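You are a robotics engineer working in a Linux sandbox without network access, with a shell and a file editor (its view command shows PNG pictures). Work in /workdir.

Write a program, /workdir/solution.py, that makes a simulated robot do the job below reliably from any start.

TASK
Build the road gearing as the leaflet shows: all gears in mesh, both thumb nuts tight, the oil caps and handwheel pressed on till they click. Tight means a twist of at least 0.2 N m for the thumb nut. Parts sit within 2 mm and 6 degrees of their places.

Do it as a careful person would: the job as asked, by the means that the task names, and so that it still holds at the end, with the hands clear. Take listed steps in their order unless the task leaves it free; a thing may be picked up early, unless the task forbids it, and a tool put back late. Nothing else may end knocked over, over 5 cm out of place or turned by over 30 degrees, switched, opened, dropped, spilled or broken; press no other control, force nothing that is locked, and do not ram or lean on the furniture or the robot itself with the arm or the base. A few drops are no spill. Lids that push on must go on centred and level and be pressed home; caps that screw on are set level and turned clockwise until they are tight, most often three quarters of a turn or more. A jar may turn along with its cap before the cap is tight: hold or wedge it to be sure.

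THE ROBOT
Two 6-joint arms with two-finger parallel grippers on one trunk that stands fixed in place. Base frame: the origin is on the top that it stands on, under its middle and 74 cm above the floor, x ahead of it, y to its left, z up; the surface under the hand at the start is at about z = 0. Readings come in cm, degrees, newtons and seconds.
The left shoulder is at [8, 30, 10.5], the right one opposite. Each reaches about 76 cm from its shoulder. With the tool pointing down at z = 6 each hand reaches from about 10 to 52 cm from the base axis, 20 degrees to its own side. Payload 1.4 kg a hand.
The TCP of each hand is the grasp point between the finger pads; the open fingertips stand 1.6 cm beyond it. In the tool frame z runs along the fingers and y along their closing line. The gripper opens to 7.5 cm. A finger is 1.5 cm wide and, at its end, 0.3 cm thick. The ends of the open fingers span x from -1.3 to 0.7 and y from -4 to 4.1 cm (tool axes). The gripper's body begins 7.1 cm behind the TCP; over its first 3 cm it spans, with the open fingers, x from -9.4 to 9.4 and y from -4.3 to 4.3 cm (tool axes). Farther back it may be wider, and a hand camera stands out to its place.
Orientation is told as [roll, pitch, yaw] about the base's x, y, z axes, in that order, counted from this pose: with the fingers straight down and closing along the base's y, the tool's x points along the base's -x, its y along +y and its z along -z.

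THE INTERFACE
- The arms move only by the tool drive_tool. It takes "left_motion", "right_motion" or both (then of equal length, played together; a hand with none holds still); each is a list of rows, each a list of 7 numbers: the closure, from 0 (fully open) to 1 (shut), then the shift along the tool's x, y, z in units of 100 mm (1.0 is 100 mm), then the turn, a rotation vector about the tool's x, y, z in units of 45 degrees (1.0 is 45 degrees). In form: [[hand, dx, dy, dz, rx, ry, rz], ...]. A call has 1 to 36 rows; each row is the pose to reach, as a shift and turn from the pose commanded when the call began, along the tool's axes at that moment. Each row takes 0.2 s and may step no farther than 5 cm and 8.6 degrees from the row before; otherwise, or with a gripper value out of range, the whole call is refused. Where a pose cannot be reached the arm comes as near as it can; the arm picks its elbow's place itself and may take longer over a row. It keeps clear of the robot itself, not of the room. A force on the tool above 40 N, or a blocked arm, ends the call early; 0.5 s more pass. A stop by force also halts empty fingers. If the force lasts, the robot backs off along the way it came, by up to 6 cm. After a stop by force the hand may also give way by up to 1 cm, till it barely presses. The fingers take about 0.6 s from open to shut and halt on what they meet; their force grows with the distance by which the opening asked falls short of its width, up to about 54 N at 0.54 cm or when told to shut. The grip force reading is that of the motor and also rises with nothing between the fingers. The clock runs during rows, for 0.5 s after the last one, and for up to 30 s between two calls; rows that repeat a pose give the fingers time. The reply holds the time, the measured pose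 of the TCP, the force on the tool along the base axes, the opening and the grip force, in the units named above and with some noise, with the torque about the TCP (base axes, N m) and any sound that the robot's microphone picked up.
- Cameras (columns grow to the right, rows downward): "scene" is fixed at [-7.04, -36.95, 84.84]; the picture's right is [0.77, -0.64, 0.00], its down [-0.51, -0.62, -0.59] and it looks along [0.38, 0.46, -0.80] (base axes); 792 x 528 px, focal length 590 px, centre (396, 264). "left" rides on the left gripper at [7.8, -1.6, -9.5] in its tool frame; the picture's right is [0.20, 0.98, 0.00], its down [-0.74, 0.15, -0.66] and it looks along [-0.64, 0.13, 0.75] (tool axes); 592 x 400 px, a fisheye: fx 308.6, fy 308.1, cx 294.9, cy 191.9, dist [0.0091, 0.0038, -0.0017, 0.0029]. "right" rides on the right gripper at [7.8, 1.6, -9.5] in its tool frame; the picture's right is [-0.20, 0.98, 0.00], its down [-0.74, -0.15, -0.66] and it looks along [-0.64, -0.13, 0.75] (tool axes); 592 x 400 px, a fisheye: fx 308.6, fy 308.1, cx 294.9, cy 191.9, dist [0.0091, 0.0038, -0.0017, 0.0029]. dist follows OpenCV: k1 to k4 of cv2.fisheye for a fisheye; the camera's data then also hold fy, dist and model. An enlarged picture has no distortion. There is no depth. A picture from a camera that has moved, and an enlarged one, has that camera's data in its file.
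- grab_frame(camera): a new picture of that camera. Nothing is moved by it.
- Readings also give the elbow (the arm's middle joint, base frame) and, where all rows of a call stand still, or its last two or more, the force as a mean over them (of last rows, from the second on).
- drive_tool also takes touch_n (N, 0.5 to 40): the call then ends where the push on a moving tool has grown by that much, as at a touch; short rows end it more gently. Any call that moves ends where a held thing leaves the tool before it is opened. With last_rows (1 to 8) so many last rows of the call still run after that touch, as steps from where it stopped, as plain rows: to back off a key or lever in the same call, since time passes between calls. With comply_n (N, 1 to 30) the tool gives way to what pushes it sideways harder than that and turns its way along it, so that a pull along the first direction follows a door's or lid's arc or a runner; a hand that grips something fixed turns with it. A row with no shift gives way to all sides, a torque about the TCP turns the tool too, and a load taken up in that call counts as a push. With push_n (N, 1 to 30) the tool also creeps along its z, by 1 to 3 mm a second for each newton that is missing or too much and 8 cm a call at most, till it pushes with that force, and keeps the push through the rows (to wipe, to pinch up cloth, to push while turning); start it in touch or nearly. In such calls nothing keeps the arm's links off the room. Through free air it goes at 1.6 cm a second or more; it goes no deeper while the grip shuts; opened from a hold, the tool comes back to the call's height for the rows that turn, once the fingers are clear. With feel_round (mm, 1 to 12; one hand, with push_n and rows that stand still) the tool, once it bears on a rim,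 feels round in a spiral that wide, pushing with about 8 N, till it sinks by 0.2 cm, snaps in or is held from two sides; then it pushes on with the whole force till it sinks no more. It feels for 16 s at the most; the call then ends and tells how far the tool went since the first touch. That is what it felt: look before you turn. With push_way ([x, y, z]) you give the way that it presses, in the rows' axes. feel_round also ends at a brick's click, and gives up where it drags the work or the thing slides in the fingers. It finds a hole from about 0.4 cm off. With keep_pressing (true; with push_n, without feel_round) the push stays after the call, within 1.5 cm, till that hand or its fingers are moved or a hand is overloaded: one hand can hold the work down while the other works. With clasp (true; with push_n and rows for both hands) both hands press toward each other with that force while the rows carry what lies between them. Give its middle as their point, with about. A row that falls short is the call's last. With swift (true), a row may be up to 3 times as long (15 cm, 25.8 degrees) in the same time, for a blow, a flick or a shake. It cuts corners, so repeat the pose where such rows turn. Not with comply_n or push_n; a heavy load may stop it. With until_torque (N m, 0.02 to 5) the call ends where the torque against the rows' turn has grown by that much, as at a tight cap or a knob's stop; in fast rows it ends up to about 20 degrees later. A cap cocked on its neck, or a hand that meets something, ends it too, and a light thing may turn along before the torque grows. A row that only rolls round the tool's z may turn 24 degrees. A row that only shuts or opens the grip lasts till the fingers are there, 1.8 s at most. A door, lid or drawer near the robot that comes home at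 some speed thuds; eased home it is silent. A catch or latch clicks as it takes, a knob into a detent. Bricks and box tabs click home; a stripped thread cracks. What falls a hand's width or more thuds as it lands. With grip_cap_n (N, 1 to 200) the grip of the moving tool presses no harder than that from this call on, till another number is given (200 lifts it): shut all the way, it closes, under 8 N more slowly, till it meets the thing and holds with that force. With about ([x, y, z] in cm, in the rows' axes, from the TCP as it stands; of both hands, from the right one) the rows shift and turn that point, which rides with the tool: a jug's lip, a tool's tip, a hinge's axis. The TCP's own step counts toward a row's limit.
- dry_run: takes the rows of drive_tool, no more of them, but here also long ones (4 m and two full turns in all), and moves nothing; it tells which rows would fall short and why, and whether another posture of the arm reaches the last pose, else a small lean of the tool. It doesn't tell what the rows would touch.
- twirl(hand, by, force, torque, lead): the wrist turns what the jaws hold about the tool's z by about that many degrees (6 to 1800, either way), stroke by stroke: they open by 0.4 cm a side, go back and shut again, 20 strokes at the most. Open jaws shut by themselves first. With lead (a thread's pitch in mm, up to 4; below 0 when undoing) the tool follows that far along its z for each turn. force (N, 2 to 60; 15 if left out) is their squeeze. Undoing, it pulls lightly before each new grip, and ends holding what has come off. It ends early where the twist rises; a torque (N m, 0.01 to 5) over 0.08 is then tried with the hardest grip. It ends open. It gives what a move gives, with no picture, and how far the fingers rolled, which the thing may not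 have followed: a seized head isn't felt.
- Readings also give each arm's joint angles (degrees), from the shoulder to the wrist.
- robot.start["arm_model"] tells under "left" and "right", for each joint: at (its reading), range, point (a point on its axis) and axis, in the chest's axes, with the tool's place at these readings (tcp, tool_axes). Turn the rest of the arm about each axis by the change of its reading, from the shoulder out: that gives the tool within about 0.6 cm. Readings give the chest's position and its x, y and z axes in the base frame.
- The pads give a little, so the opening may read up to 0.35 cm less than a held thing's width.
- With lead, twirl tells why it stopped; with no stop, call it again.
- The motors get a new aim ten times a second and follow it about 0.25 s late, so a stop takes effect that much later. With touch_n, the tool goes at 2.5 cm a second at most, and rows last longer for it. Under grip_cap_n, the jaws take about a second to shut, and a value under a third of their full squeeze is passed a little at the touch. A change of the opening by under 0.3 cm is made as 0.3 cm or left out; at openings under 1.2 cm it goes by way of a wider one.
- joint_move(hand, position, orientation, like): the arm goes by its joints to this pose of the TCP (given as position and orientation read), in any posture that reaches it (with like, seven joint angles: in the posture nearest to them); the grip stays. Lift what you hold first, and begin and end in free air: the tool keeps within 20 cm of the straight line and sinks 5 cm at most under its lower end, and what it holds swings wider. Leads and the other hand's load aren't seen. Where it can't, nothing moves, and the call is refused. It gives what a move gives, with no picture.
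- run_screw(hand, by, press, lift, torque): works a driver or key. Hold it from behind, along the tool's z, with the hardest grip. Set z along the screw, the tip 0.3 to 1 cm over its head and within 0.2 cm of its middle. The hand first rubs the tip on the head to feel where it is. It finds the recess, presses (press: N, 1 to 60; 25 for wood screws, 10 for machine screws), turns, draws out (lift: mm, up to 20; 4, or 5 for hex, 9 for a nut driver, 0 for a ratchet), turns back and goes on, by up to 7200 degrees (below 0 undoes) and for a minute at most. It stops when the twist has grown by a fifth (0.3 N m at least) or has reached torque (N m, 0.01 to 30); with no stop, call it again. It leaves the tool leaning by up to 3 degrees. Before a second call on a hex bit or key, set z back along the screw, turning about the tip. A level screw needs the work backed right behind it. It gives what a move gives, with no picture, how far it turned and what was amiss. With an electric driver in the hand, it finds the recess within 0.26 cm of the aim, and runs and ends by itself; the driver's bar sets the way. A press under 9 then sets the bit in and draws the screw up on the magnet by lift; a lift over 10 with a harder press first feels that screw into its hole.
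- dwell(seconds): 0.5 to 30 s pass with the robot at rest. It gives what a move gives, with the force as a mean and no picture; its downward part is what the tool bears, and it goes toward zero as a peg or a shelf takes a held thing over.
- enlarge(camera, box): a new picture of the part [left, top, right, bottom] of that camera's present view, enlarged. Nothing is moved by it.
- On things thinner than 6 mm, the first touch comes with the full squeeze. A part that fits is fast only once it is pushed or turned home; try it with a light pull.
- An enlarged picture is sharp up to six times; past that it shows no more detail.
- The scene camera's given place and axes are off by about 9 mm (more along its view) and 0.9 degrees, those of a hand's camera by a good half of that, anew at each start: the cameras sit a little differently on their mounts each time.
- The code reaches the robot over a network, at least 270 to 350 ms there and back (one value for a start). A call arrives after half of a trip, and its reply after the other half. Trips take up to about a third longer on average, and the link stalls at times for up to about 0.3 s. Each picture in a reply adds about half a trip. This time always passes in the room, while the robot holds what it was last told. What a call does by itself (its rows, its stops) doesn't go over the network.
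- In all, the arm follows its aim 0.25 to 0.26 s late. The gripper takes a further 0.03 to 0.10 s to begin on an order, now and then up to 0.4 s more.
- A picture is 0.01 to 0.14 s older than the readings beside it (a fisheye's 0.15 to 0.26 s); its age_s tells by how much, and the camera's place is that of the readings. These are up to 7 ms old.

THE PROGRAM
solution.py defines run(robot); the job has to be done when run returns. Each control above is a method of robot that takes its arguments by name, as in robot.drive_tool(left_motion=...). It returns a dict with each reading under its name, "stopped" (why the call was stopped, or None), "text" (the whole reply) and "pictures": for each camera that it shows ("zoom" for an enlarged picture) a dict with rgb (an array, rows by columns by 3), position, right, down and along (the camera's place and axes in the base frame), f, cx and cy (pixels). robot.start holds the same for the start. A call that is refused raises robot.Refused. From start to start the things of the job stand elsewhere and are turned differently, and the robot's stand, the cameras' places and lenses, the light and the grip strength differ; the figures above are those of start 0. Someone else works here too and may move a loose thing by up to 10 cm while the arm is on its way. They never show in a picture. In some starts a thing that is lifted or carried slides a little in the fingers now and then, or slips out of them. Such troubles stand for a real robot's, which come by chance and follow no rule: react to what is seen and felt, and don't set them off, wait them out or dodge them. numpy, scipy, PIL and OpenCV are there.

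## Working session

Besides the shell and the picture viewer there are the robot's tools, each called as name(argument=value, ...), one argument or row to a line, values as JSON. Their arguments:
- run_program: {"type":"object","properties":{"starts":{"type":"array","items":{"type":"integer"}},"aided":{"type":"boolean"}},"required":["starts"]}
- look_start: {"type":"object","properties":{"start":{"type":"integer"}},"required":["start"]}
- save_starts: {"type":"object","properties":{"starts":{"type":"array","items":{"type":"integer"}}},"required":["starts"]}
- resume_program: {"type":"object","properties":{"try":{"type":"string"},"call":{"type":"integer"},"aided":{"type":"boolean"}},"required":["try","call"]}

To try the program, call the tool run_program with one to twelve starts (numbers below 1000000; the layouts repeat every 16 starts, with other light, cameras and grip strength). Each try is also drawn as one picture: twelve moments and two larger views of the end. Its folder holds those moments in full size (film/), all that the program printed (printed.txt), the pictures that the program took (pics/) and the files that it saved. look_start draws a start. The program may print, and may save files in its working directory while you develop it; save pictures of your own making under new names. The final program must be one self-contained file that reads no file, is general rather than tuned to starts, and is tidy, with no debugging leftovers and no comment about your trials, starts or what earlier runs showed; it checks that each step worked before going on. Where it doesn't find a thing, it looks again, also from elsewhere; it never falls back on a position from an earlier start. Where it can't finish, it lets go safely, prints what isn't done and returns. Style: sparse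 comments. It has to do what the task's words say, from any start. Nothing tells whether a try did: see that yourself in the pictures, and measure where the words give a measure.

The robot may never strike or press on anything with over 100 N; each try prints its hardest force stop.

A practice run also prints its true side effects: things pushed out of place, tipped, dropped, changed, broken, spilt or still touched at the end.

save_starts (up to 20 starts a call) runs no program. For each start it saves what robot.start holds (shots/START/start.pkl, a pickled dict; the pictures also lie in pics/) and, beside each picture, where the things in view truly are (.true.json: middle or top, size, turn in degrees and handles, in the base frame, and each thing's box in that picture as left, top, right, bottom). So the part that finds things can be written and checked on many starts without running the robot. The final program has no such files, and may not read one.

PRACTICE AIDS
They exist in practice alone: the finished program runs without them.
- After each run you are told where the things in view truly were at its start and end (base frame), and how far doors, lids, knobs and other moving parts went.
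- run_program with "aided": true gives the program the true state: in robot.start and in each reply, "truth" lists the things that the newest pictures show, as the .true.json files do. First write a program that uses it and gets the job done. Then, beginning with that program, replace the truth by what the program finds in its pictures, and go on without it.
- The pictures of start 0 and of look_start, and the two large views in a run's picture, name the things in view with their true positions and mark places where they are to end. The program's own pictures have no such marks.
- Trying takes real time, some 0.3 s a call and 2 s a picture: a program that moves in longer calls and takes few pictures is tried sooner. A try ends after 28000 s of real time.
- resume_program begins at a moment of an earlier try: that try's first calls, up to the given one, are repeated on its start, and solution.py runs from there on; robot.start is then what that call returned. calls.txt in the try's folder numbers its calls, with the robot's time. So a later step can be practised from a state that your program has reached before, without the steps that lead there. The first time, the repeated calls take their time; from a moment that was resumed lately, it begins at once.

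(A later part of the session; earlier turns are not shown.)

run_program(
  starts=[300,301,302,303,304,305,306,307,308,309,310,311],
)

```text
start 300: the program ran to its end; ended at 1880 s after 932 calls; force stops 0; side effects: none; picture: runs/052_start300/film.png
truly, at the start (base frame, cm): stub axle middle [34.5, -11.8, 3.7], turned -90.0 degrees; stub axle middle [34.5, -16.0, 3.7], turned -90.0 degrees; stub axle middle [34.5, -20.2, 3.7], turned -90.0 degrees; pinion shaft middle [34.3, -28.8, 4.1], turned 60.0 degrees; short spacer middle [31.7, 28.8, 0.5], turned 62.0 degrees; tall spacer middle [35.4, 38.6, 1.0], turned 11.0 degrees; double gear middle [20.1, 34.1, 1.6], turned -162.0 degrees; double gear middle [7.4, 13.8, 1.6], turned -140.0 degrees; final drive gear middle [41.7, 27.9, 1.1], turned 126.0 degrees; bearing bridge middle [41.0, 5.3, 0.7], turned 91.0 degrees; pillar middle [28.5, -12.5, 4.6], turned -90.0 degrees; pillar middle [28.5, -19.5, 4.6], turned -90.0 degrees; thumb nut middle [53.8, -16.2, 0.7], turned -89.0 degrees; thumb nut middle [10.4, -6.3, 0.7], turned -70.0 degrees; oil cap middle [40.5, -25.4, 0.9], turned 39.0 degrees; oil cap middle [49.8, -16.7, 0.9], turned -100.0 degrees
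truly, at the end (base frame, cm): pinion shaft middle [25.5, 17.7, 6.2], turned -150.0 degrees; double gear middle [25.5, 12.5, 5.2], turned 51.0 degrees; double gear middle [25.5, 7.4, 6.2], turned 107.0 degrees; final drive gear middle [25.5, 2.3, 6.7], turned 45.0 degrees; bearing bridge middle [25.5, 9.4, 8.5], turned -90.0 degrees; pillar middle [25.5, 22.0, 5.2], turned -30.0 degrees; pillar middle [25.5, -3.2, 5.2], turned 61.0 degrees; thumb nut middle [25.5, -3.2, 9.3], turned -23.0 degrees; thumb nut middle [25.5, 22.0, 9.3], turned 14.0 degrees; oil cap middle [25.5, 12.5, 9.7], turned -33.0 degrees; oil cap middle [25.5, 2.3, 9.7], turned 34.0 degrees; oil cap middle [25.5, 7.4, 9.7], turned -8.0 degrees; handwheel middle [25.5, 17.7, 10.1], turned 43.0 degrees; flywheel middle [26.5, 63.6, 6.1], turned 90.0 degrees; spoke middle [22.6, -60.0, 1.8], turned -90.0 degrees; spoke middle [19.0, -60.0, 1.8], turned -90.0 degrees

start 301: the program ran to its end; ended at 2118 s after 996 calls; force stops 0; side effects: none; picture: runs/052_start301/film.png
truly, at the start (base frame, cm): stub axle middle [34.5, -11.8, 3.7], turned -90.0 degrees; stub axle middle [34.5, -16.0, 3.7], turned -90.0 degrees; stub axle middle [34.5, -20.2, 3.7], turned -90.0 degrees; pinion shaft middle [30.1, -29.7, 4.1], turned -37.0 degrees; short spacer middle [41.3, 10.0, 0.5], turned 51.0 degrees; tall spacer middle [25.9, 32.3, 1.0], turned -5.0 degrees; double gear middle [23.7, 45.5, 1.6], turned -13.0 degrees; double gear middle [32.8, 35.1, 1.6], turned 170.0 degrees; final drive gear middle [43.9, 20.0, 1.1], turned -17.0 degrees; bearing bridge middle [36.5, 9.4, 1.9], turned -90.0 degrees; pillar middle [28.5, -12.5, 4.6], turned -90.0 degrees; pillar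 middle [28.5, -19.5, 4.6], turned -90.0 degrees; thumb nut middle [46.5, 5.1, 0.7], turned 152.0 degrees; thumb nut middle [17.0, -16.0, 0.7], turned 1.0 degrees; oil cap middle [18.3, -20.1, 0.8], turned 12.0 degrees; oil cap middle [16.1, -22.0, 0.9], turned -77.0 degrees
truly, at the end (base frame, cm): pinion shaft middle [25.5, 17.7, 6.2], turned -55.0 degrees; double gear middle [25.4, 7.4, 6.2], turned -78.0 degrees; double gear middle [25.5, 12.5, 5.2], turned 34.0 degrees; final drive gear middle [25.5, 2.3, 6.7], turned 137.0 degrees; bearing bridge middle [25.5, 9.4, 8.5], turned -90.0 degrees; pillar middle [25.5, 22.0, 5.2], turned -30.0 degrees; pillar middle [25.5, -3.2, 5.2], turned 60.0 degrees; thumb nut middle [25.5, 22.0, 9.3], turned 175.0 degrees; thumb nut middle [25.5, -3.2, 9.3], turned -111.0 degrees; oil cap middle [25.5, 12.5, 9.7], turned 77.0 degrees; oil cap middle [25.5, 2.3, 9.7], turned -101.0 degrees; oil cap middle [25.5, 7.4, 9.7], turned -78.0 degrees; handwheel middle [25.5, 17.7, 10.1], turned -40.0 degrees; flywheel middle [26.5, 63.6, 6.1], turned 90.0 degrees; end cap middle [39.5, 64.8, 4.4], turned 90.0 degrees; spoke middle [22.6, -60.0, 1.8], turned -90.0 degrees
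Trying again, as the double gear slipped out of the fingers.
Trying again, as the oil cap is not where it was.
Trying again, as the oil cap has shifted too far in the fingers.
Trying again, as the oil cap slipped out of the fingers.

start 302: the program ran to its end; ended at 2372 s after 1083 calls; force stops 0; side effects: none; picture: runs/052_start302/film.png
truly, at the start (base frame, cm): stub axle middle [34.5, -21.8, 3.7], turned -90.0 degrees; stub axle middle [34.5, -26.0, 3.7], turned -90.0 degrees; stub axle middle [34.5, -30.2, 3.7], turned -90.0 degrees; pinion shaft middle [11.9, -3.2, 1.3], turned 76.0 degrees; short spacer middle [28.9, -18.7, 0.5], turned -123.0 degrees; tall spacer middle [43.4, -16.2, 1.0], turned -41.0 degrees; double gear middle [24.0, 25.0, 1.6], turned 39.0 degrees; double gear middle [14.5, 8.3, 1.6], turned 19.0 degrees; final drive gear middle [43.9, 9.6, 1.1], turned -92.0 degrees; bearing bridge middle [36.5, -0.6, 1.9], turned -90.0 degrees; pillar middle [28.5, -22.5, 4.6], turned -90.0 degrees; pillar middle [28.5, -29.5, 4.6], turned -90.0 degrees; thumb nut middle [43.7, 25.8, 0.7], turned 177.0 degrees; thumb nut middle [57.0, -24.7, 0.7], turned 164.0 degrees; oil cap middle [30.4, -37.6, 0.9], turned 157.0 degrees; oil cap middle [18.4, -32.3, 0.9], turned 13.0 degrees
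truly, at the end (base frame, cm): pinion shaft middle [25.5, 7.7, 6.2], turned -78.0 degrees; double gear middle [25.5, -2.5, 6.2], turned 34.0 degrees; double gear middle [25.5, 2.6, 5.2], turned 71.0 degrees; final drive gear middle [25.5, -7.7, 6.7], turned -106.0 degrees; bearing bridge middle [25.5, -0.6, 8.5], turned -90.0 degrees; pillar middle [25.5, -13.2, 5.2], turned -13.0 degrees; pillar middle [25.5, 12.1, 5.2], turned 60.0 degrees; thumb nut middle [25.5, 12.0, 9.3], turned -90.0 degrees; thumb nut middle [25.5, -13.2, 9.3], turned -22.0 degrees; oil cap middle [25.5, 2.6, 9.7], turned -124.0 degrees; oil cap middle [25.5, -7.7, 9.7], turned 101.0 degrees; oil cap middle [25.5, -2.5, 9.7], turned 57.0 degrees; handwheel middle [25.5, 7.7, 10.1], turned 42.0 degrees; flywheel middle [26.5, 53.6, 6.1], turned 90.0 degrees; spoke middle [22.6, -70.0, 1.8], turned -90.0 degrees; spoke middle [19.0, -70.0, 1.8], turned -90.0 degrees
Trying again, as the short spacer is not where it was.
Trying again, as the fingers missed the short spacer.
Trying again, as the final drive gear slipped out of the fingers.
Trying again, as the thumb nut slipped out of the fingers.
Trying again, as the oil cap slipped out of the fingers.

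start 303: the program ran to its end; ended at 2254 s after 1084 calls; force stops 0; side effects: none; picture: runs/052_start303/film.png
truly, at the start (base frame, cm): stub axle middle [34.5, -21.8, 3.7], turned -90.0 degrees; stub axle middle [34.5, -26.0, 3.7], turned -90.0 degrees; stub axle middle [34.5, -30.2, 3.7], turned -90.0 degrees; pinion shaft middle [30.6, -19.8, 3.0], turned -44.0 degrees; short spacer middle [42.4, 17.5, 0.5], turned 134.0 degrees; tall spacer middle [43.8, 2.7, 1.0], turned -146.0 degrees; double gear middle [2.5, 10.9, 1.6], turned 85.0 degrees; double gear middle [32.7, 24.5, 1.6], turned 157.0 degrees; final drive gear middle [43.5, 32.9, 1.1], turned 3.0 degrees; bearing bridge middle [33.6, 1.9, 1.4], turned 96.0 degrees; pillar middle [28.5, -22.5, 4.6], turned -90.0 degrees; pillar middle [28.5, -29.5, 4.6], turned -90.0 degrees; thumb nut middle [44.6, -12.1, 0.7], turned 76.0 degrees; thumb nut middle [4.3, -15.9, 0.7], turned 92.0 degrees; oil cap middle [16.3, -6.1, 0.9], turned 63.0 degrees; oil cap middle [13.9, -9.7, 0.9], turned -167.0 degrees
truly, at the end (base frame, cm): pinion shaft middle [25.5, 7.7, 6.2], turned 149.0 degrees; double gear middle [25.5, -2.5, 6.2], turned 173.0 degrees; double gear middle [25.5, 2.6, 5.2], turned 166.0 degrees; final drive gear middle [25.4, -7.7, 6.7], turned -75.0 degrees; bearing bridge middle [25.5, -0.6, 8.5], turned -90.0 degrees; pillar middle [25.5, -13.2, 5.2], turned 61.0 degrees; thumb nut middle [25.5, 12.0, 9.3], turned -112.0 degrees; thumb nut middle [25.5, -13.2, 9.3], turned 126.0 degrees; oil cap middle [25.5, 2.6, 9.7], turned -34.0 degrees; oil cap middle [25.5, -2.5, 9.7], turned 132.0 degrees; oil cap middle [25.5, -7.7, 9.7], turned 83.0 degrees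; handwheel middle [25.5, 7.7, 10.1], turned 35.0 degrees; flywheel middle [26.5, 53.6, 6.1], turned 90.0 degrees; end cap middle [39.5, 54.8, 4.4], turned 90.0 degrees; spoke middle [22.6, -70.0, 1.8], turned -90.0 degrees; spoke middle [19.0, -70.0, 1.8], turned -90.0 degrees
Trying again, as the fingers missed the final drive gear.
Trying again, as the right arm was stopped: out of reach.
Trying again, as the oil cap has shifted too far in the fingers.
Trying again, as the oil cap slipped out of the fingers.
Trying again, as the oil cap has shifted too far in the fingers.

start 304: the program ran to its end; ended at 1922 s after 940 calls; force stops 0; side effects: none; picture: runs/052_start304/film.png
truly, at the start (base frame, cm): stub axle middle [34.5, -11.8, 3.7], turned -90.0 degrees; stub axle middle [34.5, -16.0, 3.7], turned -90.0 degrees; stub axle middle [34.5, -20.2, 3.7], turned -90.0 degrees; pinion shaft middle [55.7, -19.8, 4.1], turned 64.0 degrees; short spacer middle [32.8, -2.9, 0.5], turned 36.0 degrees; tall spacer middle [40.0, 39.3, 1.0], turned -167.0 degrees; double gear middle [22.1, 37.8, 1.6], turned 169.0 degrees; double gear middle [33.8, 31.3, 1.6], turned -95.0 degrees; final drive gear middle [44.0, 24.8, 1.1], turned -85.0 degrees; bearing bridge middle [36.5, 9.4, 1.9], turned -90.0 degrees; pillar middle [28.5, -12.5, 4.6], turned -90.0 degrees; pillar middle [28.5, -19.5, 4.6], turned -90.0 degrees; thumb nut middle [45.6, 12.7, 0.7], turned 88.0 degrees; thumb nut middle [42.0, 2.5, 0.7], turned -104.0 degrees; oil cap middle [16.7, -10.7, 0.9], turned -137.0 degrees; oil cap middle [12.7, -21.2, 0.9], turned 28.0 degrees
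truly, at the end (base frame, cm): pinion shaft middle [25.5, 17.7, 6.2], turned 105.0 degrees; double gear middle [25.5, 7.4, 6.2], turned 33.0 degrees; double gear middle [25.4, 12.5, 5.2], turned 135.0 degrees; final drive gear middle [25.4, 2.3, 6.7], turned 50.0 degrees; bearing bridge middle [25.5, 9.4, 8.5], turned -90.0 degrees; pillar middle [25.5, 22.0, 5.2], turned -31.0 degrees; pillar middle [25.5, -3.2, 5.2], turned -15.0 degrees; thumb nut middle [25.5, 22.0, 9.3], turned -57.0 degrees; thumb nut middle [25.5, -3.2, 9.3], turned -76.0 degrees; oil cap middle [25.5, 12.6, 9.7], turned -169.0 degrees; oil cap middle [25.5, 2.3, 9.7], turned 79.0 degrees; oil cap middle [25.5, 7.5, 9.7], turned -2.0 degrees; handwheel middle [25.5, 17.7, 10.1], turned -57.0 degrees; flywheel middle [26.5, 63.6, 6.1], turned 90.0 degrees; end cap middle [39.5, 64.8, 4.4], turned 90.0 degrees; spoke middle [22.6, -60.0, 1.8], turned -90.0 degrees
Trying again, as the short spacer cannot be told from the tall spacer.

start 305: the program ran to its end; ended at 2336 s after 1110 calls; force stops 0; side effects: none; picture: runs/052_start305/film.png
truly, at the start (base frame, cm): stub axle middle [34.5, -11.8, 3.7], turned -90.0 degrees; stub axle middle [34.5, -16.0, 3.7], turned -90.0 degrees; stub axle middle [34.5, -20.2, 3.7], turned -90.0 degrees; pinion shaft middle [9.2, -17.7, 4.1], turned 61.0 degrees; short spacer middle [10.3, 16.6, 0.5], turned 14.0 degrees; tall spacer middle [34.5, 46.7, 1.0], turned 71.0 degrees; double gear middle [30.4, 31.7, 1.6], turned -109.0 degrees; double gear middle [17.6, 33.1, 1.6], turned 12.0 degrees; final drive gear middle [42.7, 26.0, 1.1], turned -103.0 degrees; bearing bridge middle [39.9, 6.4, 1.5], turned -108.0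 degrees; pillar middle [28.5, -12.5, 4.6], turned -90.0 degrees; pillar middle [28.5, -19.5, 4.6], turned -90.0 degrees; thumb nut middle [43.1, 7.0, 0.7], turned -92.0 degrees; thumb nut middle [39.4, -27.6, 0.7], turned 155.0 degrees; oil cap middle [24.7, -29.8, 0.9], turned -40.0 degrees; oil cap middle [30.9, -28.5, 0.9], turned -169.0 degrees
truly, at the end (base frame, cm): pinion shaft middle [25.5, 17.7, 6.2], turned 76.0 degrees; double gear middle [25.5, 12.6, 5.2], turned 146.0 degrees; double gear middle [25.5, 7.4, 6.2], turned 158.0 degrees; final drive gear middle [25.5, 2.3, 6.7], turned 37.0 degrees; bearing bridge middle [25.5, 9.4, 8.5], turned -90.0 degrees; pillar middle [25.6, 22.0, 5.2], turned -30.0 degrees; pillar middle [25.5, -3.2, 5.2], turned 1.0 degrees; thumb nut middle [25.5, 22.0, 9.3], turned -47.0 degrees; thumb nut middle [25.5, -3.2, 9.3], turned -93.0 degrees; oil cap middle [25.5, 12.5, 9.7], turned -42.0 degrees; oil cap middle [25.5, 7.4, 9.7], turned -26.0 degrees; oil cap middle [25.5, 2.3, 9.7], turned 11.0 degrees; handwheel middle [25.5, 17.7, 10.1], turned 34.0 degrees; flywheel middle [26.5, 63.6, 6.1], turned 90.0 degrees; end cap middle [39.5, 64.8, 4.4], turned 90.0 degrees; spoke middle [22.6, -60.0, 1.8], turned -90.0 degrees
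Trying again, as the tall spacer slipped out of the fingers.
Trying again, as the pillar is not in its place.
Trying again, as the left arm is at its limit.
Trying again, as the bearing bridge slipped out of the fingers.
Trying again, as the oil cap slipped out of the fingers.

start 306: the program ran to its end; ended at 1870 s after 867 calls; force stops 0; side effects: none; picture: runs/052_start306/film.png
truly, at the start (base frame, cm): stub axle middle [34.5, -11.8, 3.7], turned -90.0 degrees; stub axle middle [34.5, -16.0, 3.7], turned -90.0 degrees; stub axle middle [34.5, -20.2, 3.7], turned -90.0 degrees; pinion shaft middle [24.5, -27.8, 4.1], turned -153.0 degrees; short spacer middle [43.7, 9.4, 0.5], turned -33.0 degrees; tall spacer middle [44.9, 21.2, 1.0], turned 1.0 degrees; double gear middle [20.4, 38.0, 1.6], turned 101.0 degrees; double gear middle [30.7, 48.0, 1.6], turned 86.0 degrees; final drive gear middle [33.0, 32.1, 1.1], turned -102.0 degrees; bearing bridge middle [36.5, 9.4, 1.9], turned -90.0 degrees; pillar middle [28.5, -12.5, 4.6], turned -90.0 degrees; pillar middle [28.5, -19.5, 4.6], turned -90.0 degrees; thumb nut middle [13.1, 7.4, 0.7], turned -59.0 degrees; thumb nut middle [4.4, 8.0, 0.7], turned 102.0 degrees; oil cap middle [34.4, -28.8, 0.9], turned 65.0 degrees; oil cap middle [49.6, -14.2, 0.9], turned 4.0 degrees
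truly, at the end (base frame, cm): pinion shaft middle [25.5, 17.7, 6.2], turned -45.0 degrees; double gear middle [25.5, 12.6, 5.2], turned 84.0 degrees; double gear middle [25.5, 7.5, 6.2], turned 41.0 degrees; final drive gear middle [25.5, 2.3, 6.7], turned -56.0 degrees; bearing bridge middle [25.5, 9.4, 8.5], turned -90.0 degrees; pillar middle [25.5, 22.0, 5.2], turned -30.0 degrees; pillar middle [25.5, -3.2, 5.2], turned -15.0 degrees; thumb nut middle [25.5, 22.0, 9.3], turned 61.0 degrees; thumb nut middle [25.5, -3.2, 9.3], turned 102.0 degrees; oil cap middle [25.5, 12.6, 9.7], turned -47.0 degrees; oil cap middle [25.5, 7.4, 9.7], turned -38.0 degrees; oil cap middle [25.5, 2.3, 9.7], turned 179.0 degrees; handwheel middle [25.5, 17.7, 10.1], turned 7.0 degrees; flywheel middle [26.5, 63.6, 6.1], turned 90.0 degrees; spoke middle [22.6, -60.0, 1.8], turned -90.0 degrees; spoke middle [19.0, -60.0, 1.8], turned -90.0 degrees
Trying again, as the left arm is at its limit.
Trying again, as the oil cap is not where it was.
Trying again, as the right arm was stopped: out of reach.

start 307: the program ran to its end; ended at 1916 s after 890 calls; force stops 0; side effects: none; picture: runs/052_start307/film.png
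truly, at the start (base frame, cm): stub axle middle [34.5, -11.8, 3.7], turned -90.0 degrees; stub axle middle [34.5, -16.0, 3.7], turned -90.0 degrees; stub axle middle [34.5, -20.2, 3.7], turned -90.0 degrees; pinion shaft middle [43.9, 9.8, 4.1], turned 146.0 degrees; short spacer middle [8.8, 11.2, 0.5], turned 35.0 degrees; tall spacer middle [24.3, 30.1, 1.0], turned 127.0 degrees; double gear middle [14.5, 39.1, 1.6], turned 175.0 degrees; double gear middle [41.4, 34.1, 1.6], turned -156.0 degrees; final drive gear middle [15.8, 21.0, 1.1], turned -41.0 degrees; bearing bridge middle [36.5, 9.4, 1.9], turned -90.0 degrees; pillar middle [28.5, -12.5, 4.6], turned -90.0 degrees; pillar middle [28.5, -19.5, 4.6], turned -90.0 degrees; thumb nut middle [49.7, -20.5, 0.7], turned 109.0 degrees; thumb nut middle [12.0, -1.6, 0.7], turned 132.0 degrees; oil cap middle [46.5, -2.4, 0.9], turned 166.0 degrees; oil cap middle [34.7, -28.8, 0.9], turned 101.0 degrees
truly, at the end (base frame, cm): pinion shaft middle [25.5, 17.7, 6.2], turned 127.0 degrees; double gear middle [25.5, 7.5, 6.2], turned 29.0 degrees; double gear middle [25.4, 12.6, 5.2], turned 85.0 degrees; final drive gear middle [25.5, 2.4, 6.7], turned -88.0 degrees; bearing bridge middle [25.5, 9.4, 8.5], turned -90.0 degrees; pillar middle [25.6, 22.0, 5.2], turned -30.0 degrees; pillar middle [25.5, -3.2, 5.2], turned -14.0 degrees; thumb nut middle [25.5, -3.2, 9.3], turned 176.0 degrees; thumb nut middle [25.5, 22.0, 9.3], turned -165.0 degrees; oil cap middle [25.5, 7.4, 9.7], turned -34.0 degrees; oil cap middle [25.5, 12.6, 9.7], turned -30.0 degrees; oil cap middle [25.5, 2.3, 9.7], turned 59.0 degrees; handwheel middle [25.5, 17.7, 10.1], turned -60.0 degrees; flywheel middle [26.5, 63.6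, 6.1], turned 90.0 degrees; end cap middle [39.5, 64.8, 4.4], turned 90.0 degrees; spoke middle [22.6, -60.0, 1.8], turned -90.0 degrees

start 308: the program ran to its end; ended at 744 s after 329 calls; force stops 0; side effects: none; picture: runs/052_start308/film.png
truly, at the start (base frame, cm): stub axle middle [34.5, -21.8, 3.7], turned -90.0 degrees; stub axle middle [34.5, -26.0, 3.7], turned -90.0 degrees; stub axle middle [34.5, -30.2, 3.7], turned -90.0 degrees; pinion shaft middle [48.5, -37.0, 4.1], turned 177.0 degrees; short spacer middle [42.1, 11.5, 0.5], turned 158.0 degrees; tall spacer middle [23.6, -18.5, 1.0], turned -4.0 degrees; double gear middle [11.8, 16.5, 1.6], turned 51.0 degrees; double gear middle [33.7, 22.7, 1.6], turned 109.0 degrees; final drive gear middle [44.4, 19.5, 1.1], turned -100.0 degrees; bearing bridge middle [36.5, -0.6, 1.9], turned -90.0 degrees; pillar middle [28.5, -22.5, 4.6], turned -90.0 degrees; pillar middle [28.5, -29.5, 4.6], turned -90.0 degrees; thumb nut middle [15.1, -22.1, 0.7], turned -16.0 degrees; oil cap middle [34.0, -17.1, 0.9], turned 3.0 degrees; oil cap middle [13.3, -29.6, 0.9], turned -10.0 degrees; oil cap middle [46.0, -18.6, 0.8], turned 99.0 degrees
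truly, at the end (base frame, cm): stub axle middle [34.5, -21.8, 3.7], turned -90.0 degrees; stub axle middle [34.5, -26.0, 3.7], turned -90.0 degrees; stub axle middle [34.5, -30.2, 3.7], turned -90.0 degrees; pinion shaft middle [25.5, 7.7, 6.2], turned -137.0 degrees; short spacer middle [42.1, 11.5, 0.5], turned 158.0 degrees; tall spacer middle [23.6, -18.5, 1.0], turned -4.0 degrees; double gear middle [11.8, 16.5, 1.6], turned 51.0 degrees; double gear middle [33.7, 22.7, 1.6], turned 109.0 degrees; final drive gear middle [44.4, 19.5, 1.1], turned -100.0 degrees; bearing bridge middle [35.6, 0.1, 1.9], turned -91.0 degrees; pillar middle [28.5, -22.5, 4.6], turned -90.0 degrees; pillar middle [28.5, -29.5, 4.6], turned -90.0 degrees; thumb nut middle [15.1, -22.1, 0.7], turned -16.0 degrees; oil cap middle [34.0, -17.1, 0.9], turned 3.0 degrees; oil cap middle [13.3, -29.6, 0.9], turned -10.0 degrees; oil cap middle [46.0, -18.6, 0.8], turned 99.0 degrees
Trying again, as the pinion shaft has shifted too far in the fingers.
Trying again, as the pinion shaft slipped out of the fingers.
Trying again, as the left arm was stopped: out of reach.
Trying again, as there is no clear way for the left arm.
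Trying again, as there is no clear way for the left arm.
Trying again, as there is no clear way for the left arm.
Trying again, as there is no clear way for the left arm.
Trying again, as there is no clear way for the left arm.
Trying again, as there is no clear way for the left arm.
Trying again, as there is no clear way for the left arm.
Trying again, as there is no clear way for the left arm.
Trying again, as there is no clear way for the left arm.
Trying again, as there is no clear way for the left arm.
Stopped, as there is no clear way for the left arm. Not done: stub axle, stub axle, stub axle, short spacer, tall spacer, double gear, double gear, final drive gear, pillar, pillar, bearing bridge, thumb nut, thumb nut, handwheel, oil cap, oil cap, oil cap

start 309: the program ran to its end; ended at 1802 s after 852 calls; force stops 0; side effects: none; picture: runs/052_start309/film.png
truly, at the start (base frame, cm): stub axle middle [34.5, -16.8, 3.7], turned -90.0 degrees; stub axle middle [34.5, -21.0, 3.7], turned -90.0 degrees; stub axle middle [34.5, -25.2, 3.7], turned -90.0 degrees; pinion shaft middle [22.7, -32.9, 4.1], turned 169.0 degrees; short spacer middle [44.9, -8.4, 0.5], turned 18.0 degrees; tall spacer middle [21.9, 25.6, 1.0], turned 52.0 degrees; double gear middle [30.5, 29.3, 1.6], turned 104.0 degrees; double gear middle [43.9, 14.5, 1.6], turned -77.0 degrees; final drive gear middle [46.3, 31.9, 1.1], turned 24.0 degrees; bearing bridge middle [36.5, 4.4, 1.9], turned -90.0 degrees; pillar middle [28.5, -17.5, 4.6], turned -90.0 degrees; pillar middle [28.5, -24.5, 4.6], turned -90.0 degrees; thumb nut middle [43.4, -39.2, 0.7], turned 67.0 degrees; thumb nut middle [5.3, -10.5, 0.7], turned 90.0 degrees; oil cap middle [18.4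, 11.1, 0.9], turned -3.0 degrees; oil cap middle [15.8, -13.0, 0.9], turned 92.0 degrees
truly, at the end (base frame, cm): pinion shaft middle [25.5, 12.7, 6.2], turned -60.0 degrees; double gear middle [25.5, 7.5, 5.2], turned -38.0 degrees; double gear middle [25.5, 2.4, 6.2], turned -177.0 degrees; final drive gear middle [25.5, -2.7, 6.7], turned 165.0 degrees; bearing bridge middle [25.5, 4.4, 8.5], turned -90.0 degrees; pillar middle [25.5, 17.0, 5.2], turned -105.0 degrees; pillar middle [25.5, -8.2, 5.2], turned 60.0 degrees; thumb nut middle [25.5, -8.2, 9.3], turned -83.0 degrees; thumb nut middle [25.5, 17.0, 9.3], turned -179.0 degrees; oil cap middle [25.5, 2.4, 9.7], turned 45.0 degrees; oil cap middle [25.5, -2.7, 9.7], turned 83.0 degrees; oil cap middle [25.5, 7.5, 9.7], turned -44.0 degrees; handwheel middle [25.5, 12.7, 10.1], turned -129.0 degrees; flywheel middle [26.5, 58.6, 6.1], turned 90.0 degrees; spoke middle [22.6, -65.0, 1.8], turned -90.0 degrees; spoke middle [19.0, -65.0, 1.8], turned -90.0 degrees
Trying again, as the oil cap is not where it was.

start 310: the program ran to its end; ended at 2264 s after 1039 calls; force stops 0; side effects: none; picture: runs/052_start310/film.png
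truly, at the start (base frame, cm): stub axle middle [34.5, -21.8, 3.7], turned -90.0 degrees; stub axle middle [34.5, -26.0, 3.7], turned -90.0 degrees; stub axle middle [34.5, -30.2, 3.7], turned -90.0 degrees; pinion shaft middle [11.6, -14.7, 1.3], turned 71.0 degrees; short spacer middle [43.5, 4.1, 0.5], turned -10.0 degrees; tall spacer middle [15.7, -10.2, 1.0], turned -113.0 degrees; double gear middle [20.1, 29.1, 1.6], turned 71.0 degrees; double gear middle [30.8, 33.4, 1.6], turned -10.0 degrees; final drive gear middle [42.4, 24.6, 1.1], turned -100.0 degrees; bearing bridge middle [34.5, 4.3, 1.6], turned 81.0 degrees; pillar middle [28.5, -22.5, 4.6], turned -90.0 degrees; pillar middle [28.5, -29.5, 4.6], turned -90.0 degrees; thumb nut middle [7.1, 7.0, 0.7], turned 60.0 degrees; thumb nut middle [45.9, -6.0, 0.7], turned -87.0 degrees; oil cap middle [34.9, -17.5, 0.9], turned -152.0 degrees; oil cap middle [53.5, -24.6, 0.9], turned -14.0 degrees
truly, at the end (base frame, cm): double gear middle [25.5, -2.5, 6.2], turned -154.0 degrees; double gear middle [25.5, 2.6, 5.2], turned -29.0 degrees; final drive gear middle [25.5, -7.6, 6.7], turned -126.0 degrees; bearing bridge middle [25.5, -0.6, 8.5], turned -90.0 degrees; pillar middle [25.5, -13.2, 5.2], turned 61.0 degrees; thumb nut middle [25.5, -13.2, 9.3], turned -123.0 degrees; thumb nut middle [25.5, 12.0, 9.3], turned 164.0 degrees; oil cap middle [25.5, -2.5, 9.7], turned -6.0 degrees; oil cap middle [25.5, -7.7, 9.7], turned 100.0 degrees; handwheel middle [25.5, 7.7, 10.1], turned -45.0 degrees; flywheel middle [26.5, 53.6, 6.1], turned 90.0 degrees; end cap middle [39.5, 54.8, 4.4], turned 90.0 degrees; spoke middle [22.6, -70.0, 1.8], turned -90.0 degrees; spoke middle [19.0, -70.0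, 1.8], turned -90.0 degrees; spoke middle [15.4, -70.0, 1.8], turned -90.0 degrees; spoke middle [11.8, -70.0, 1.8], turned -90.0 degrees
Trying again, as the fingers missed the pinion shaft.
Trying again, as the fingers missed the pinion shaft.
Trying again, as the right arm is at its limit.
Trying again, as the handwheel is not where it was.

start 311: the program ran to its end; ended at 2351 s after 1122 calls; force stops 0; side effects: none; picture: runs/052_start311/film.png
truly, at the start (base frame, cm): stub axle middle [34.5, -11.8, 3.7], turned -90.0 degrees; stub axle middle [34.5, -16.0, 3.7], turned -90.0 degrees; stub axle middle [34.5, -20.2, 3.7], turned -90.0 degrees; pinion shaft middle [20.7, -29.1, 4.1], turned 114.0 degrees; short spacer middle [45.1, -1.6, 0.5], turned -45.0 degrees; tall spacer middle [27.4, 28.4, 1.0], turned 154.0 degrees; double gear middle [20.5, 40.9, 1.6], turned -89.0 degrees; double gear middle [31.3, 38.7, 1.6], turned -123.0 degrees; final drive gear middle [44.9, 30.2, 1.1], turned -80.0 degrees; bearing bridge middle [36.5, 9.4, 1.9], turned -90.0 degrees; pillar middle [28.5, -12.5, 4.6], turned -90.0 degrees; pillar middle [28.5, -19.5, 4.6], turned -90.0 degrees; thumb nut middle [46.1, 13.8, 0.7], turned 121.0 degrees; thumb nut middle [40.5, -0.7, 0.7], turned 80.0 degrees; oil cap middle [43.6, 7.2, 0.9], turned -26.0 degrees; oil cap middle [42.9, 0.0, 0.8], turned -24.0 degrees
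truly, at the end (base frame, cm): pinion shaft middle [25.5, 17.7, 6.2], turned -144.0 degrees; double gear middle [25.4, 7.4, 6.2], turned 151.0 degrees; double gear middle [25.5, 12.6, 5.2], turned 98.0 degrees; final drive gear middle [25.5, 2.4, 6.7], turned 141.0 degrees; bearing bridge middle [25.5, 9.4, 8.5], turned -90.0 degrees; pillar middle [25.5, 22.0, 5.2], turned -32.0 degrees; pillar middle [25.5, -3.3, 5.2], turned -15.0 degrees; thumb nut middle [25.5, 22.0, 9.3], turned 79.0 degrees; thumb nut middle [25.5, -3.2, 9.3], turned -143.0 degrees; oil cap middle [25.5, 7.5, 9.7], turned 87.0 degrees; oil cap middle [25.5, 12.6, 9.7], turned 172.0 degrees; oil cap middle [25.5, 2.3, 9.7], turned 34.0 degrees; handwheel middle [25.5, 17.7, 10.1], turned -131.0 degrees; flywheel middle [26.5, 63.6, 6.1], turned 90.0 degrees; spoke middle [22.6, -60.0, 1.8], turned -90.0 degrees; end cap middle [39.5, 64.8, 4.4], turned 90.0 degrees
Trying again, as the bearing bridge is not in its place.
Trying again, as the handwheel is not where it was.
Trying again, as the oil cap does not go on.
```

```bash
cd /workdir; cmp solution.py bak/final_s.py && echo same; ls runs/052_start308 runs/052_start308/film | head -30; tail -45 runs/052_start308/calls.txt | tr '\n' ';' | cut -c1-1500; ls runs/052_start308/pics | tail -8
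```

```text
same
runs/052_start308:
calls.txt
film
film.png
pics
printed.txt
solution.py

runs/052_start308/film:
00_0s.png
01_14s.png
02_56s.png
03_82s.png
04_128s.png
05_156s.png
06_220s.png
07_286s.png
08_390s.png
09_511s.png
10_685s.png
11_744s.png
285 663.9 s enlarge;286 665.6 s drive_tool;287 667.5 s drive_tool;288 668.8 s drive_tool;289 671.0 s drive_tool;290 673.6 s drive_tool;291 674.9 s drive_tool;292 676.8 s drive_tool;293 679.3 s drive_tool;294 685.1 s drive_tool;295 685.5 s grab_frame;296 686.0 s enlarge;297 687.6 s drive_tool;298 689.5 s drive_tool;299 690.8 s drive_tool;300 692.6 s drive_tool;301 694.0 s drive_tool;302 695.8 s drive_tool;303 696.2 s grab_frame;304 697.7 s drive_tool;305 699.7 s drive_tool;306 700.9 s drive_tool;307 702.8 s drive_tool;308 704.1 s drive_tool;309 705.9 s drive_tool;310 706.3 s grab_frame;311 707.8 s drive_tool;312 709.7 s drive_tool;313 710.9 s drive_tool;314 712.9 s drive_tool;315 714.1 s drive_tool;316 716.0 s drive_tool;317 716.4 s grab_frame;318 718.6 s drive_tool;319 721.1 s drive_tool;320 723.6 s drive_tool;321 724.0 s enlarge;322 725.6 s drive_tool;323 726.9 s drive_tool;324 729.6 s drive_tool;325 731.2 s drive_tool;326 731.6 s grab_frame;327 732.1 s enlarge;328 741.5 s drive_tool;329 744.0 s drive_tool;
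360_left.json
360_left.png
365_zoom.json
365_zoom.png
370_left.json
370_left.png
371_zoom.json
371_zoom.png
```

View /workdir/runs/052_start308/film.png

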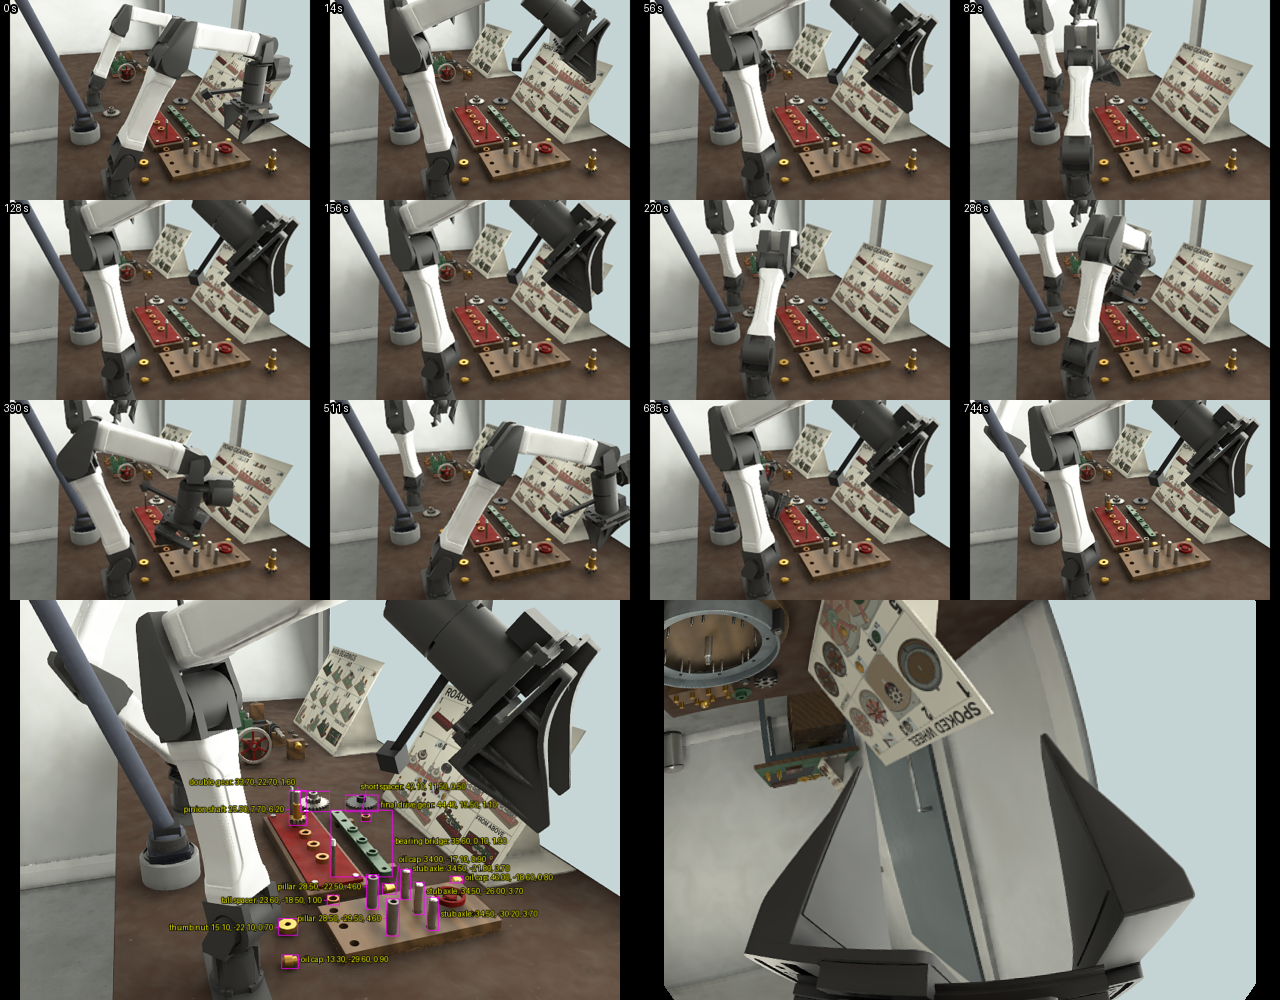

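View /workdir/runs/052_start310/film.png

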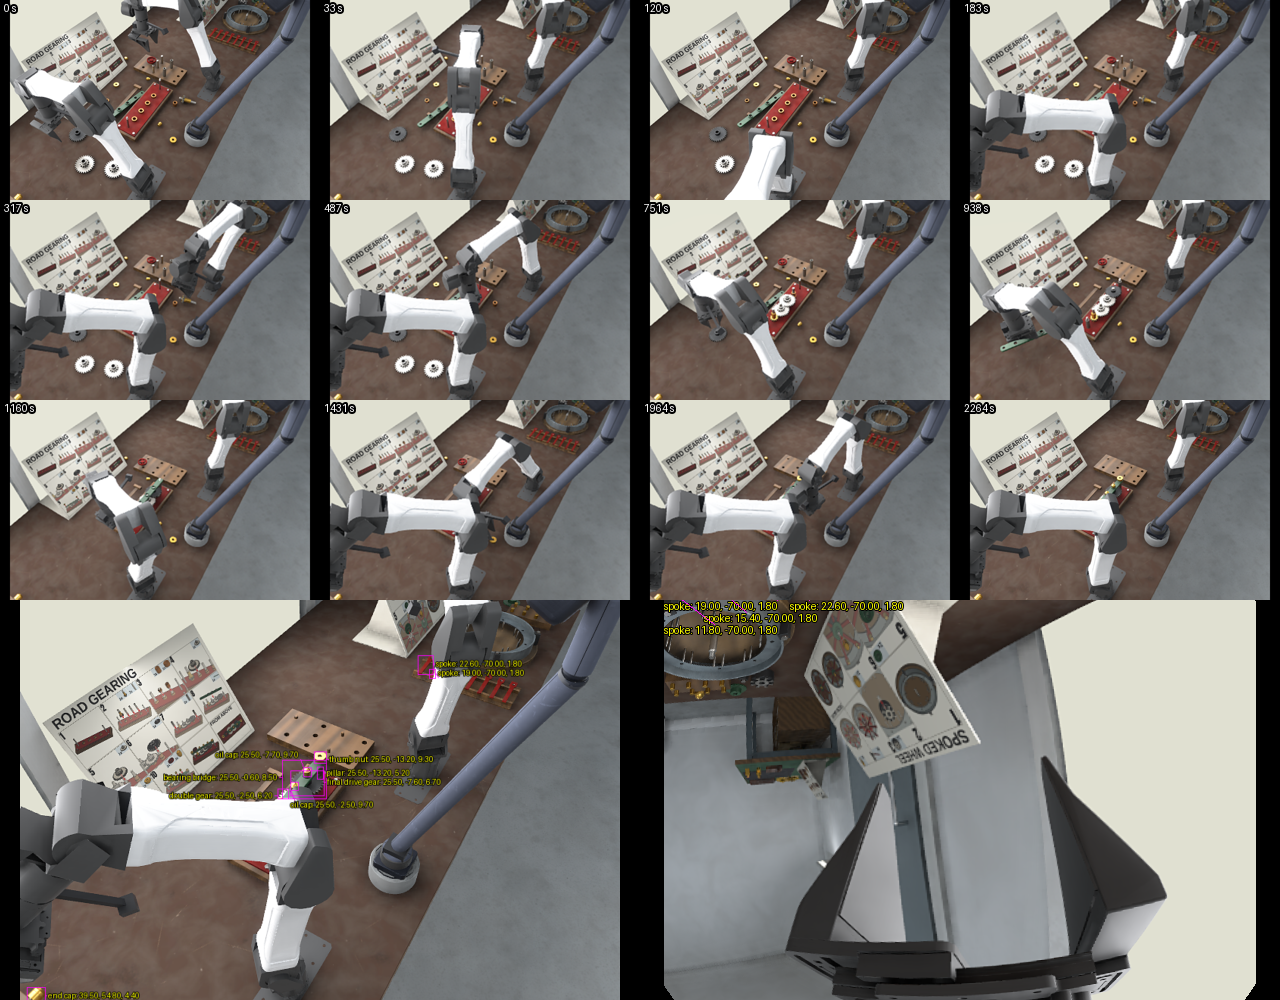

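```bash
cd /workdir && ls runs/052_start310/pics/*.png | tail -6; ./py - <<'EOF'
import cv2,glob,numpy as np
fs=sorted(glob.glob('/workdir/runs/052_start310/pics/*.png'),key=lambda f:int(f.split('/')[-1].split('_')[0]))
fs=[f for f in fs if 'zoom' not in f][-2:]
print(fs)
cv2.imwrite('/workdir/v/a.png',np.hstack([cv2.resize(cv2.imread(f),None,fx=1.3,fy=1.3) for f in fs]))
EOF
sed -n '/^class Lookout/,/def arms_aside/p' src/60_hands.py; grep -n "def rise" -A22 src/60_hands.py; grep -n "def stance" -A12 src/*.py | cut -c1-190
```

```text
runs/052_start310/pics/979_left.png
runs/052_start310/pics/984_left.png
runs/052_start310/pics/989_left.png
runs/052_start310/pics/993_zoom.png
runs/052_start310/pics/998_left.png
runs/052_start310/pics/999_zoom.png
['/workdir/runs/052_start310/pics/1090_right.png', '/workdir/runs/052_start310/pics/1104_right.png']
class Lookout(Bench):
    """Moves the arms clear of all things, and looks with their cameras."""

    def other(self, arm):
        return self.arms[arm is self.arms[0]]

    def stance(self, arm, swing=48, bends=(-12, 78, 62)):
        return np.array([np.sign(arm.root[1, 3]) * swing, *bends, 0, 0]) * DEG

    def park(self, arm):
        if np.abs(arm.q - self.stance(arm)).max() > 3 * DEG:
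            self.go(arm, self.stance(arm), make_way=False)

    def go(self, arm, q, margin=1.3, make_way=True):
        other = self.other(arm)
        if make_way:
            self.park(other)
        solid = self.solid() + arm_solid(other).widened(1.2)
        stops = find_route(arm, q, solid, margin)
        arm.shunned.append(q)
        if stops is None:
            raise Trouble(f'there is no clear way for the {arm.name} arm')
        # The lagging arm cuts corners, so it goes slowly where there is little room.
        spare = room(arm, joint_path([arm.q, *stops])[1:], solid, max(arm.gap, arm.opening), True)
        arm.travel(stops, np.clip(1.6 * minimum_filter1d(spare, 7), 1.3, 3.0 if arm.load else 4.0))
        arm.shunned.pop()

    @contextlib.contextmanager
    def arms_aside(self, rank=0, points=None):
798:    def rise(self, arm):
799-        """Lifts the hand and its load straight up till they are clear."""
800-        poses = shifted(arm.T, np.arange(0, 10, 0.5)[:, None] * EZ)
801-        Q = arm.inverse(poses @ inv(arm.fix))
802-        Q = Q[np.cumprod(arm.slack(Q) > DEG) > 0]
803-        best = np.minimum(room(arm, Q, self.solid(), arm.gap, True), 1.0).argmax() if len(Q) else 0
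804-        if best:
805-            arm.lift(0.5 * best)
806-
807-    def open_wide(self, arm):
808-        solid = self.solid()
809-        arm.grip(next((gap for gap in (FULL_GAP, 6.0, 4.5) if room(arm, arm.q[None], solid, gap)[0] > 0.3), arm.opening))
810-
811-    def let_go(self, arm, T, lift=3.0):
812-        """Opens the fingers from the load, which is taken to stay at T, and lifts them clear."""
813-        part, arm.load = arm.load, None
814-        part.T = T
815-        arm.command = arm.command @ twist(0.6 * untwist(inv(arm.command) @ arm.reading()))
816-        arm.drive([arm.command] * 2)
817-        arm.grip(arm.gap + 1.0)
818-        if abs(arm.T[2, 1]) > 0.42:
819-            # One finger is under the part.
820-            arm.move(drawn_back(arm.T, 2.5), pace=0.4, learn=0)
src/60_hands.py:9:    def stance(self, arm, swing=48, bends=(-12, 78, 62)):
src/60_hands.py-10-        return np.array([np.sign(arm.root[1, 3]) * swing, *bends, 0, 0]) * DEG
src/60_hands.py-11-
src/60_hands.py-12-    def park(self, arm):
src/60_hands.py-13-        if np.abs(arm.q - self.stance(arm)).max() > 3 * DEG:
src/60_hands.py-14-            self.go(arm, self.stance(arm), make_way=False)
src/60_hands.py-15-
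src/60_hands.py-16-    def go(self, arm, q, margin=1.3, make_way=True):
src/60_hands.py-17-        other = self.other(arm)
src/60_hands.py-18-        if make_way:
src/60_hands.py-19-            self.park(other)
src/60_hands.py-20-        solid = self.solid() + arm_solid(other).widened(1.2)
src/60_hands.py-21-        stops = find_route(arm, q, solid, margin)
```

View /workdir/v/a.png

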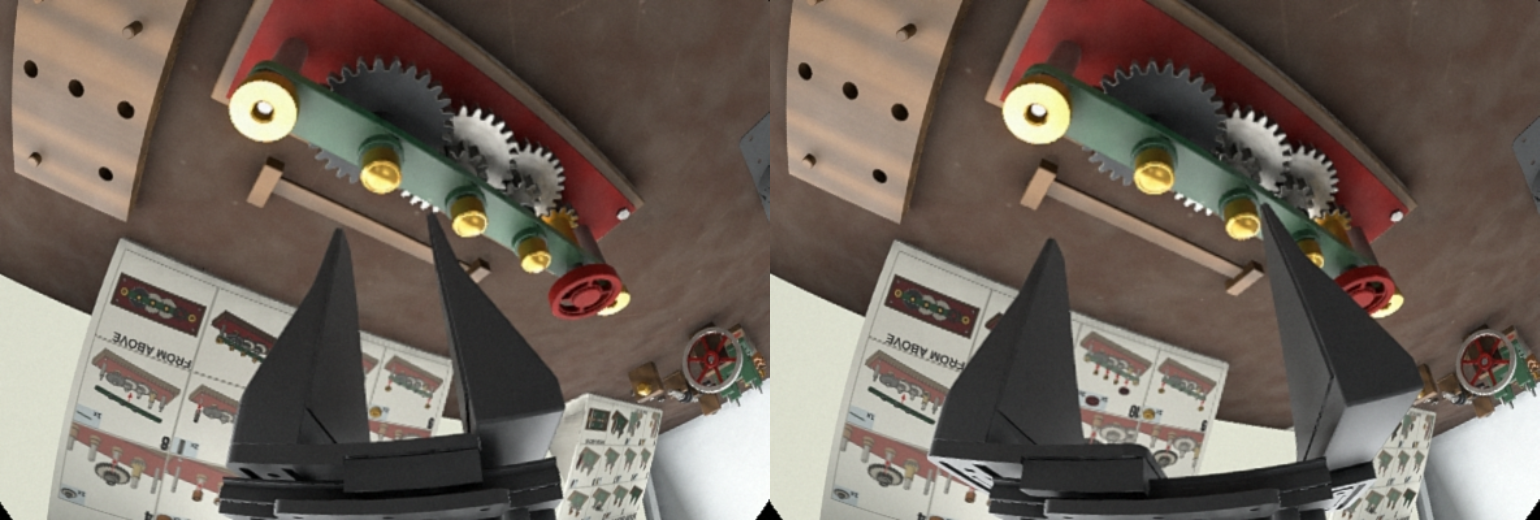

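```bash
cd /workdir && cat > solution.py <<'EOF'
import pickle
def run(robot):
    s = robot.start
    pickle.dump(dict(s), open('stuck.pkl', 'wb'))
    print(s['text'][:1500])
EOF
cat exp/rs.py; cat src/20_kin.py
```

```text
# offline restore of a checkpoint
from dev import *
import dev
class R0:
    Refused=RuntimeError
def state(run,k):
    g=vars(dev)
    class Up(pickle.Unpickler):
        def persistent_load(self, p):
            if p == 'cells': m = np.arange(-256, 257) * .25; return np.stack([*np.meshgrid(m, m), np.zeros((513, 513))], -1)
            if p[:4] == 'img:': return np.zeros((*map(int, p.split(':')[1:]), 3), np.float32)
            return R0 if p == 'robot' else KINDS_BY_NAME[p[5:]] if p[:5] == 'kind:' else g[p[4:]]
    job=Up(open(f'/workdir/runs/{run}/state_{k}.pkl','rb')).load()
    for a in job.arms: a.__dict__.setdefault('caution', CAUTION)
    [job.__dict__.setdefault(k, v) for k, v in dict(refuted=[], homes={}, combed={}, charted=None, berth=Solid([]), oddities=[], lost=None).items()]
    return job
def setup(job,d):
    """put the job in the state of log entry d, give the view"""
    v=view_of(d); job.parts=[Part(KINDS_BY_NAME[n],T,seat=s or None) for n,T,s in d['parts']]
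    if 'h' in d:
        arm=v.arm=job.arms[d['h']=='right']
        for a in job.arms: a.load=None
        arm.reply=dict(arm.reply); arm.reply[arm.name+'_finger_gap']=d['gap']; arm.hold=d['hold']
        if d['load']: 
            c=[p for p in job.parts if p.kind.name==d['load'] and not p.seat]; arm.load=c[0] if c else None
    return v
# ---------------------------------------------------------------- kinematics

UPPER, FORE, BEND, WRIST, SHOULDER = 26.4, 25.224, 13.76 * DEG, 7.4, 2.0
TCP = np.array([4.4, 0.0, 16.63])


def joints_to_pose(q):
    """Tool pose in the frame of the arm's first joint."""
    q0, q1, q2, q3, q4, q5 = np.moveaxis(np.asarray(q, float), -1, 0)
    a, b = q1 + q2 - BEND, q1 + q2 + q3
    r = SHOULDER + UPPER * np.sin(q1) + FORE * np.sin(a) + WRIST * np.sin(b)
    z = UPPER * np.cos(q1) + FORE * np.cos(a) + WRIST * np.cos(b)
    R = spin(EZ, q0) @ spin(EY, b - np.pi) @ spin(EX, q4) @ spin(EZ, q5) @ DOWN
    return pose(R, np.stack([r * np.cos(q0), r * np.sin(q0), z], -1) + R @ TCP)


def pose_to_joints(T):
    W = T[..., :3, 3] - T[..., :3, :3] @ TCP
    q0 = heading(W)
    R = spin(EZ, -q0) @ T[..., :3, :3] @ DOWN
    b = np.arctan2(R[..., 0, 2], R[..., 2, 2])
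    q4 = -np.arcsin(np.clip(R[..., 1, 2], -1, 1))
    q5 = np.arctan2(R[..., 1, 0], R[..., 1, 1])
    r, z = norm(W[..., :2]) - SHOULDER + WRIST * np.sin(b), W[..., 2] + WRIST * np.cos(b)
    c = (r * r + z * z - UPPER ** 2 - FORE ** 2) / (2 * UPPER * FORE)
    e = np.arccos(np.where(np.abs(c) < 1, c, np.nan))
    q1 = np.arctan2(r, z) - np.arctan2(FORE * np.sin(e), UPPER + FORE * np.cos(e))
    return np.stack([q0, q1, e + BEND, b + np.pi - q1 - e - BEND, q4, q5], -1)


def limb_points(q):
    """Points along the upper arm, the forearm and the wrist, and in the motor that stands out from the wrist."""
    q0, q1, q2, q3 = np.moveaxis(np.asarray(q, float), -1, 0)[:4]
    out, points = ring(q0), []
    p = SHOULDER * out
    for angle, length, marks in ((q1, UPPER, (0.6, 0.8, 1)), (q1 + q2 - BEND, FORE, (0.2, 0.4, 0.6, 0.8, 1)),
                                 (q1 + q2 + q3, WRIST, (0.5, 1))):
        link = length * (np.sin(angle)[..., None] * out + np.cos(angle)[..., None] * EZ)
        points += [p + m * link for m in marks]
        p = p + link
    motor = p + 6.3 * (np.sin(angle)[..., None] * EZ - np.cos(angle)[..., None] * out)
    return np.stack(points + [motor], -2)
```

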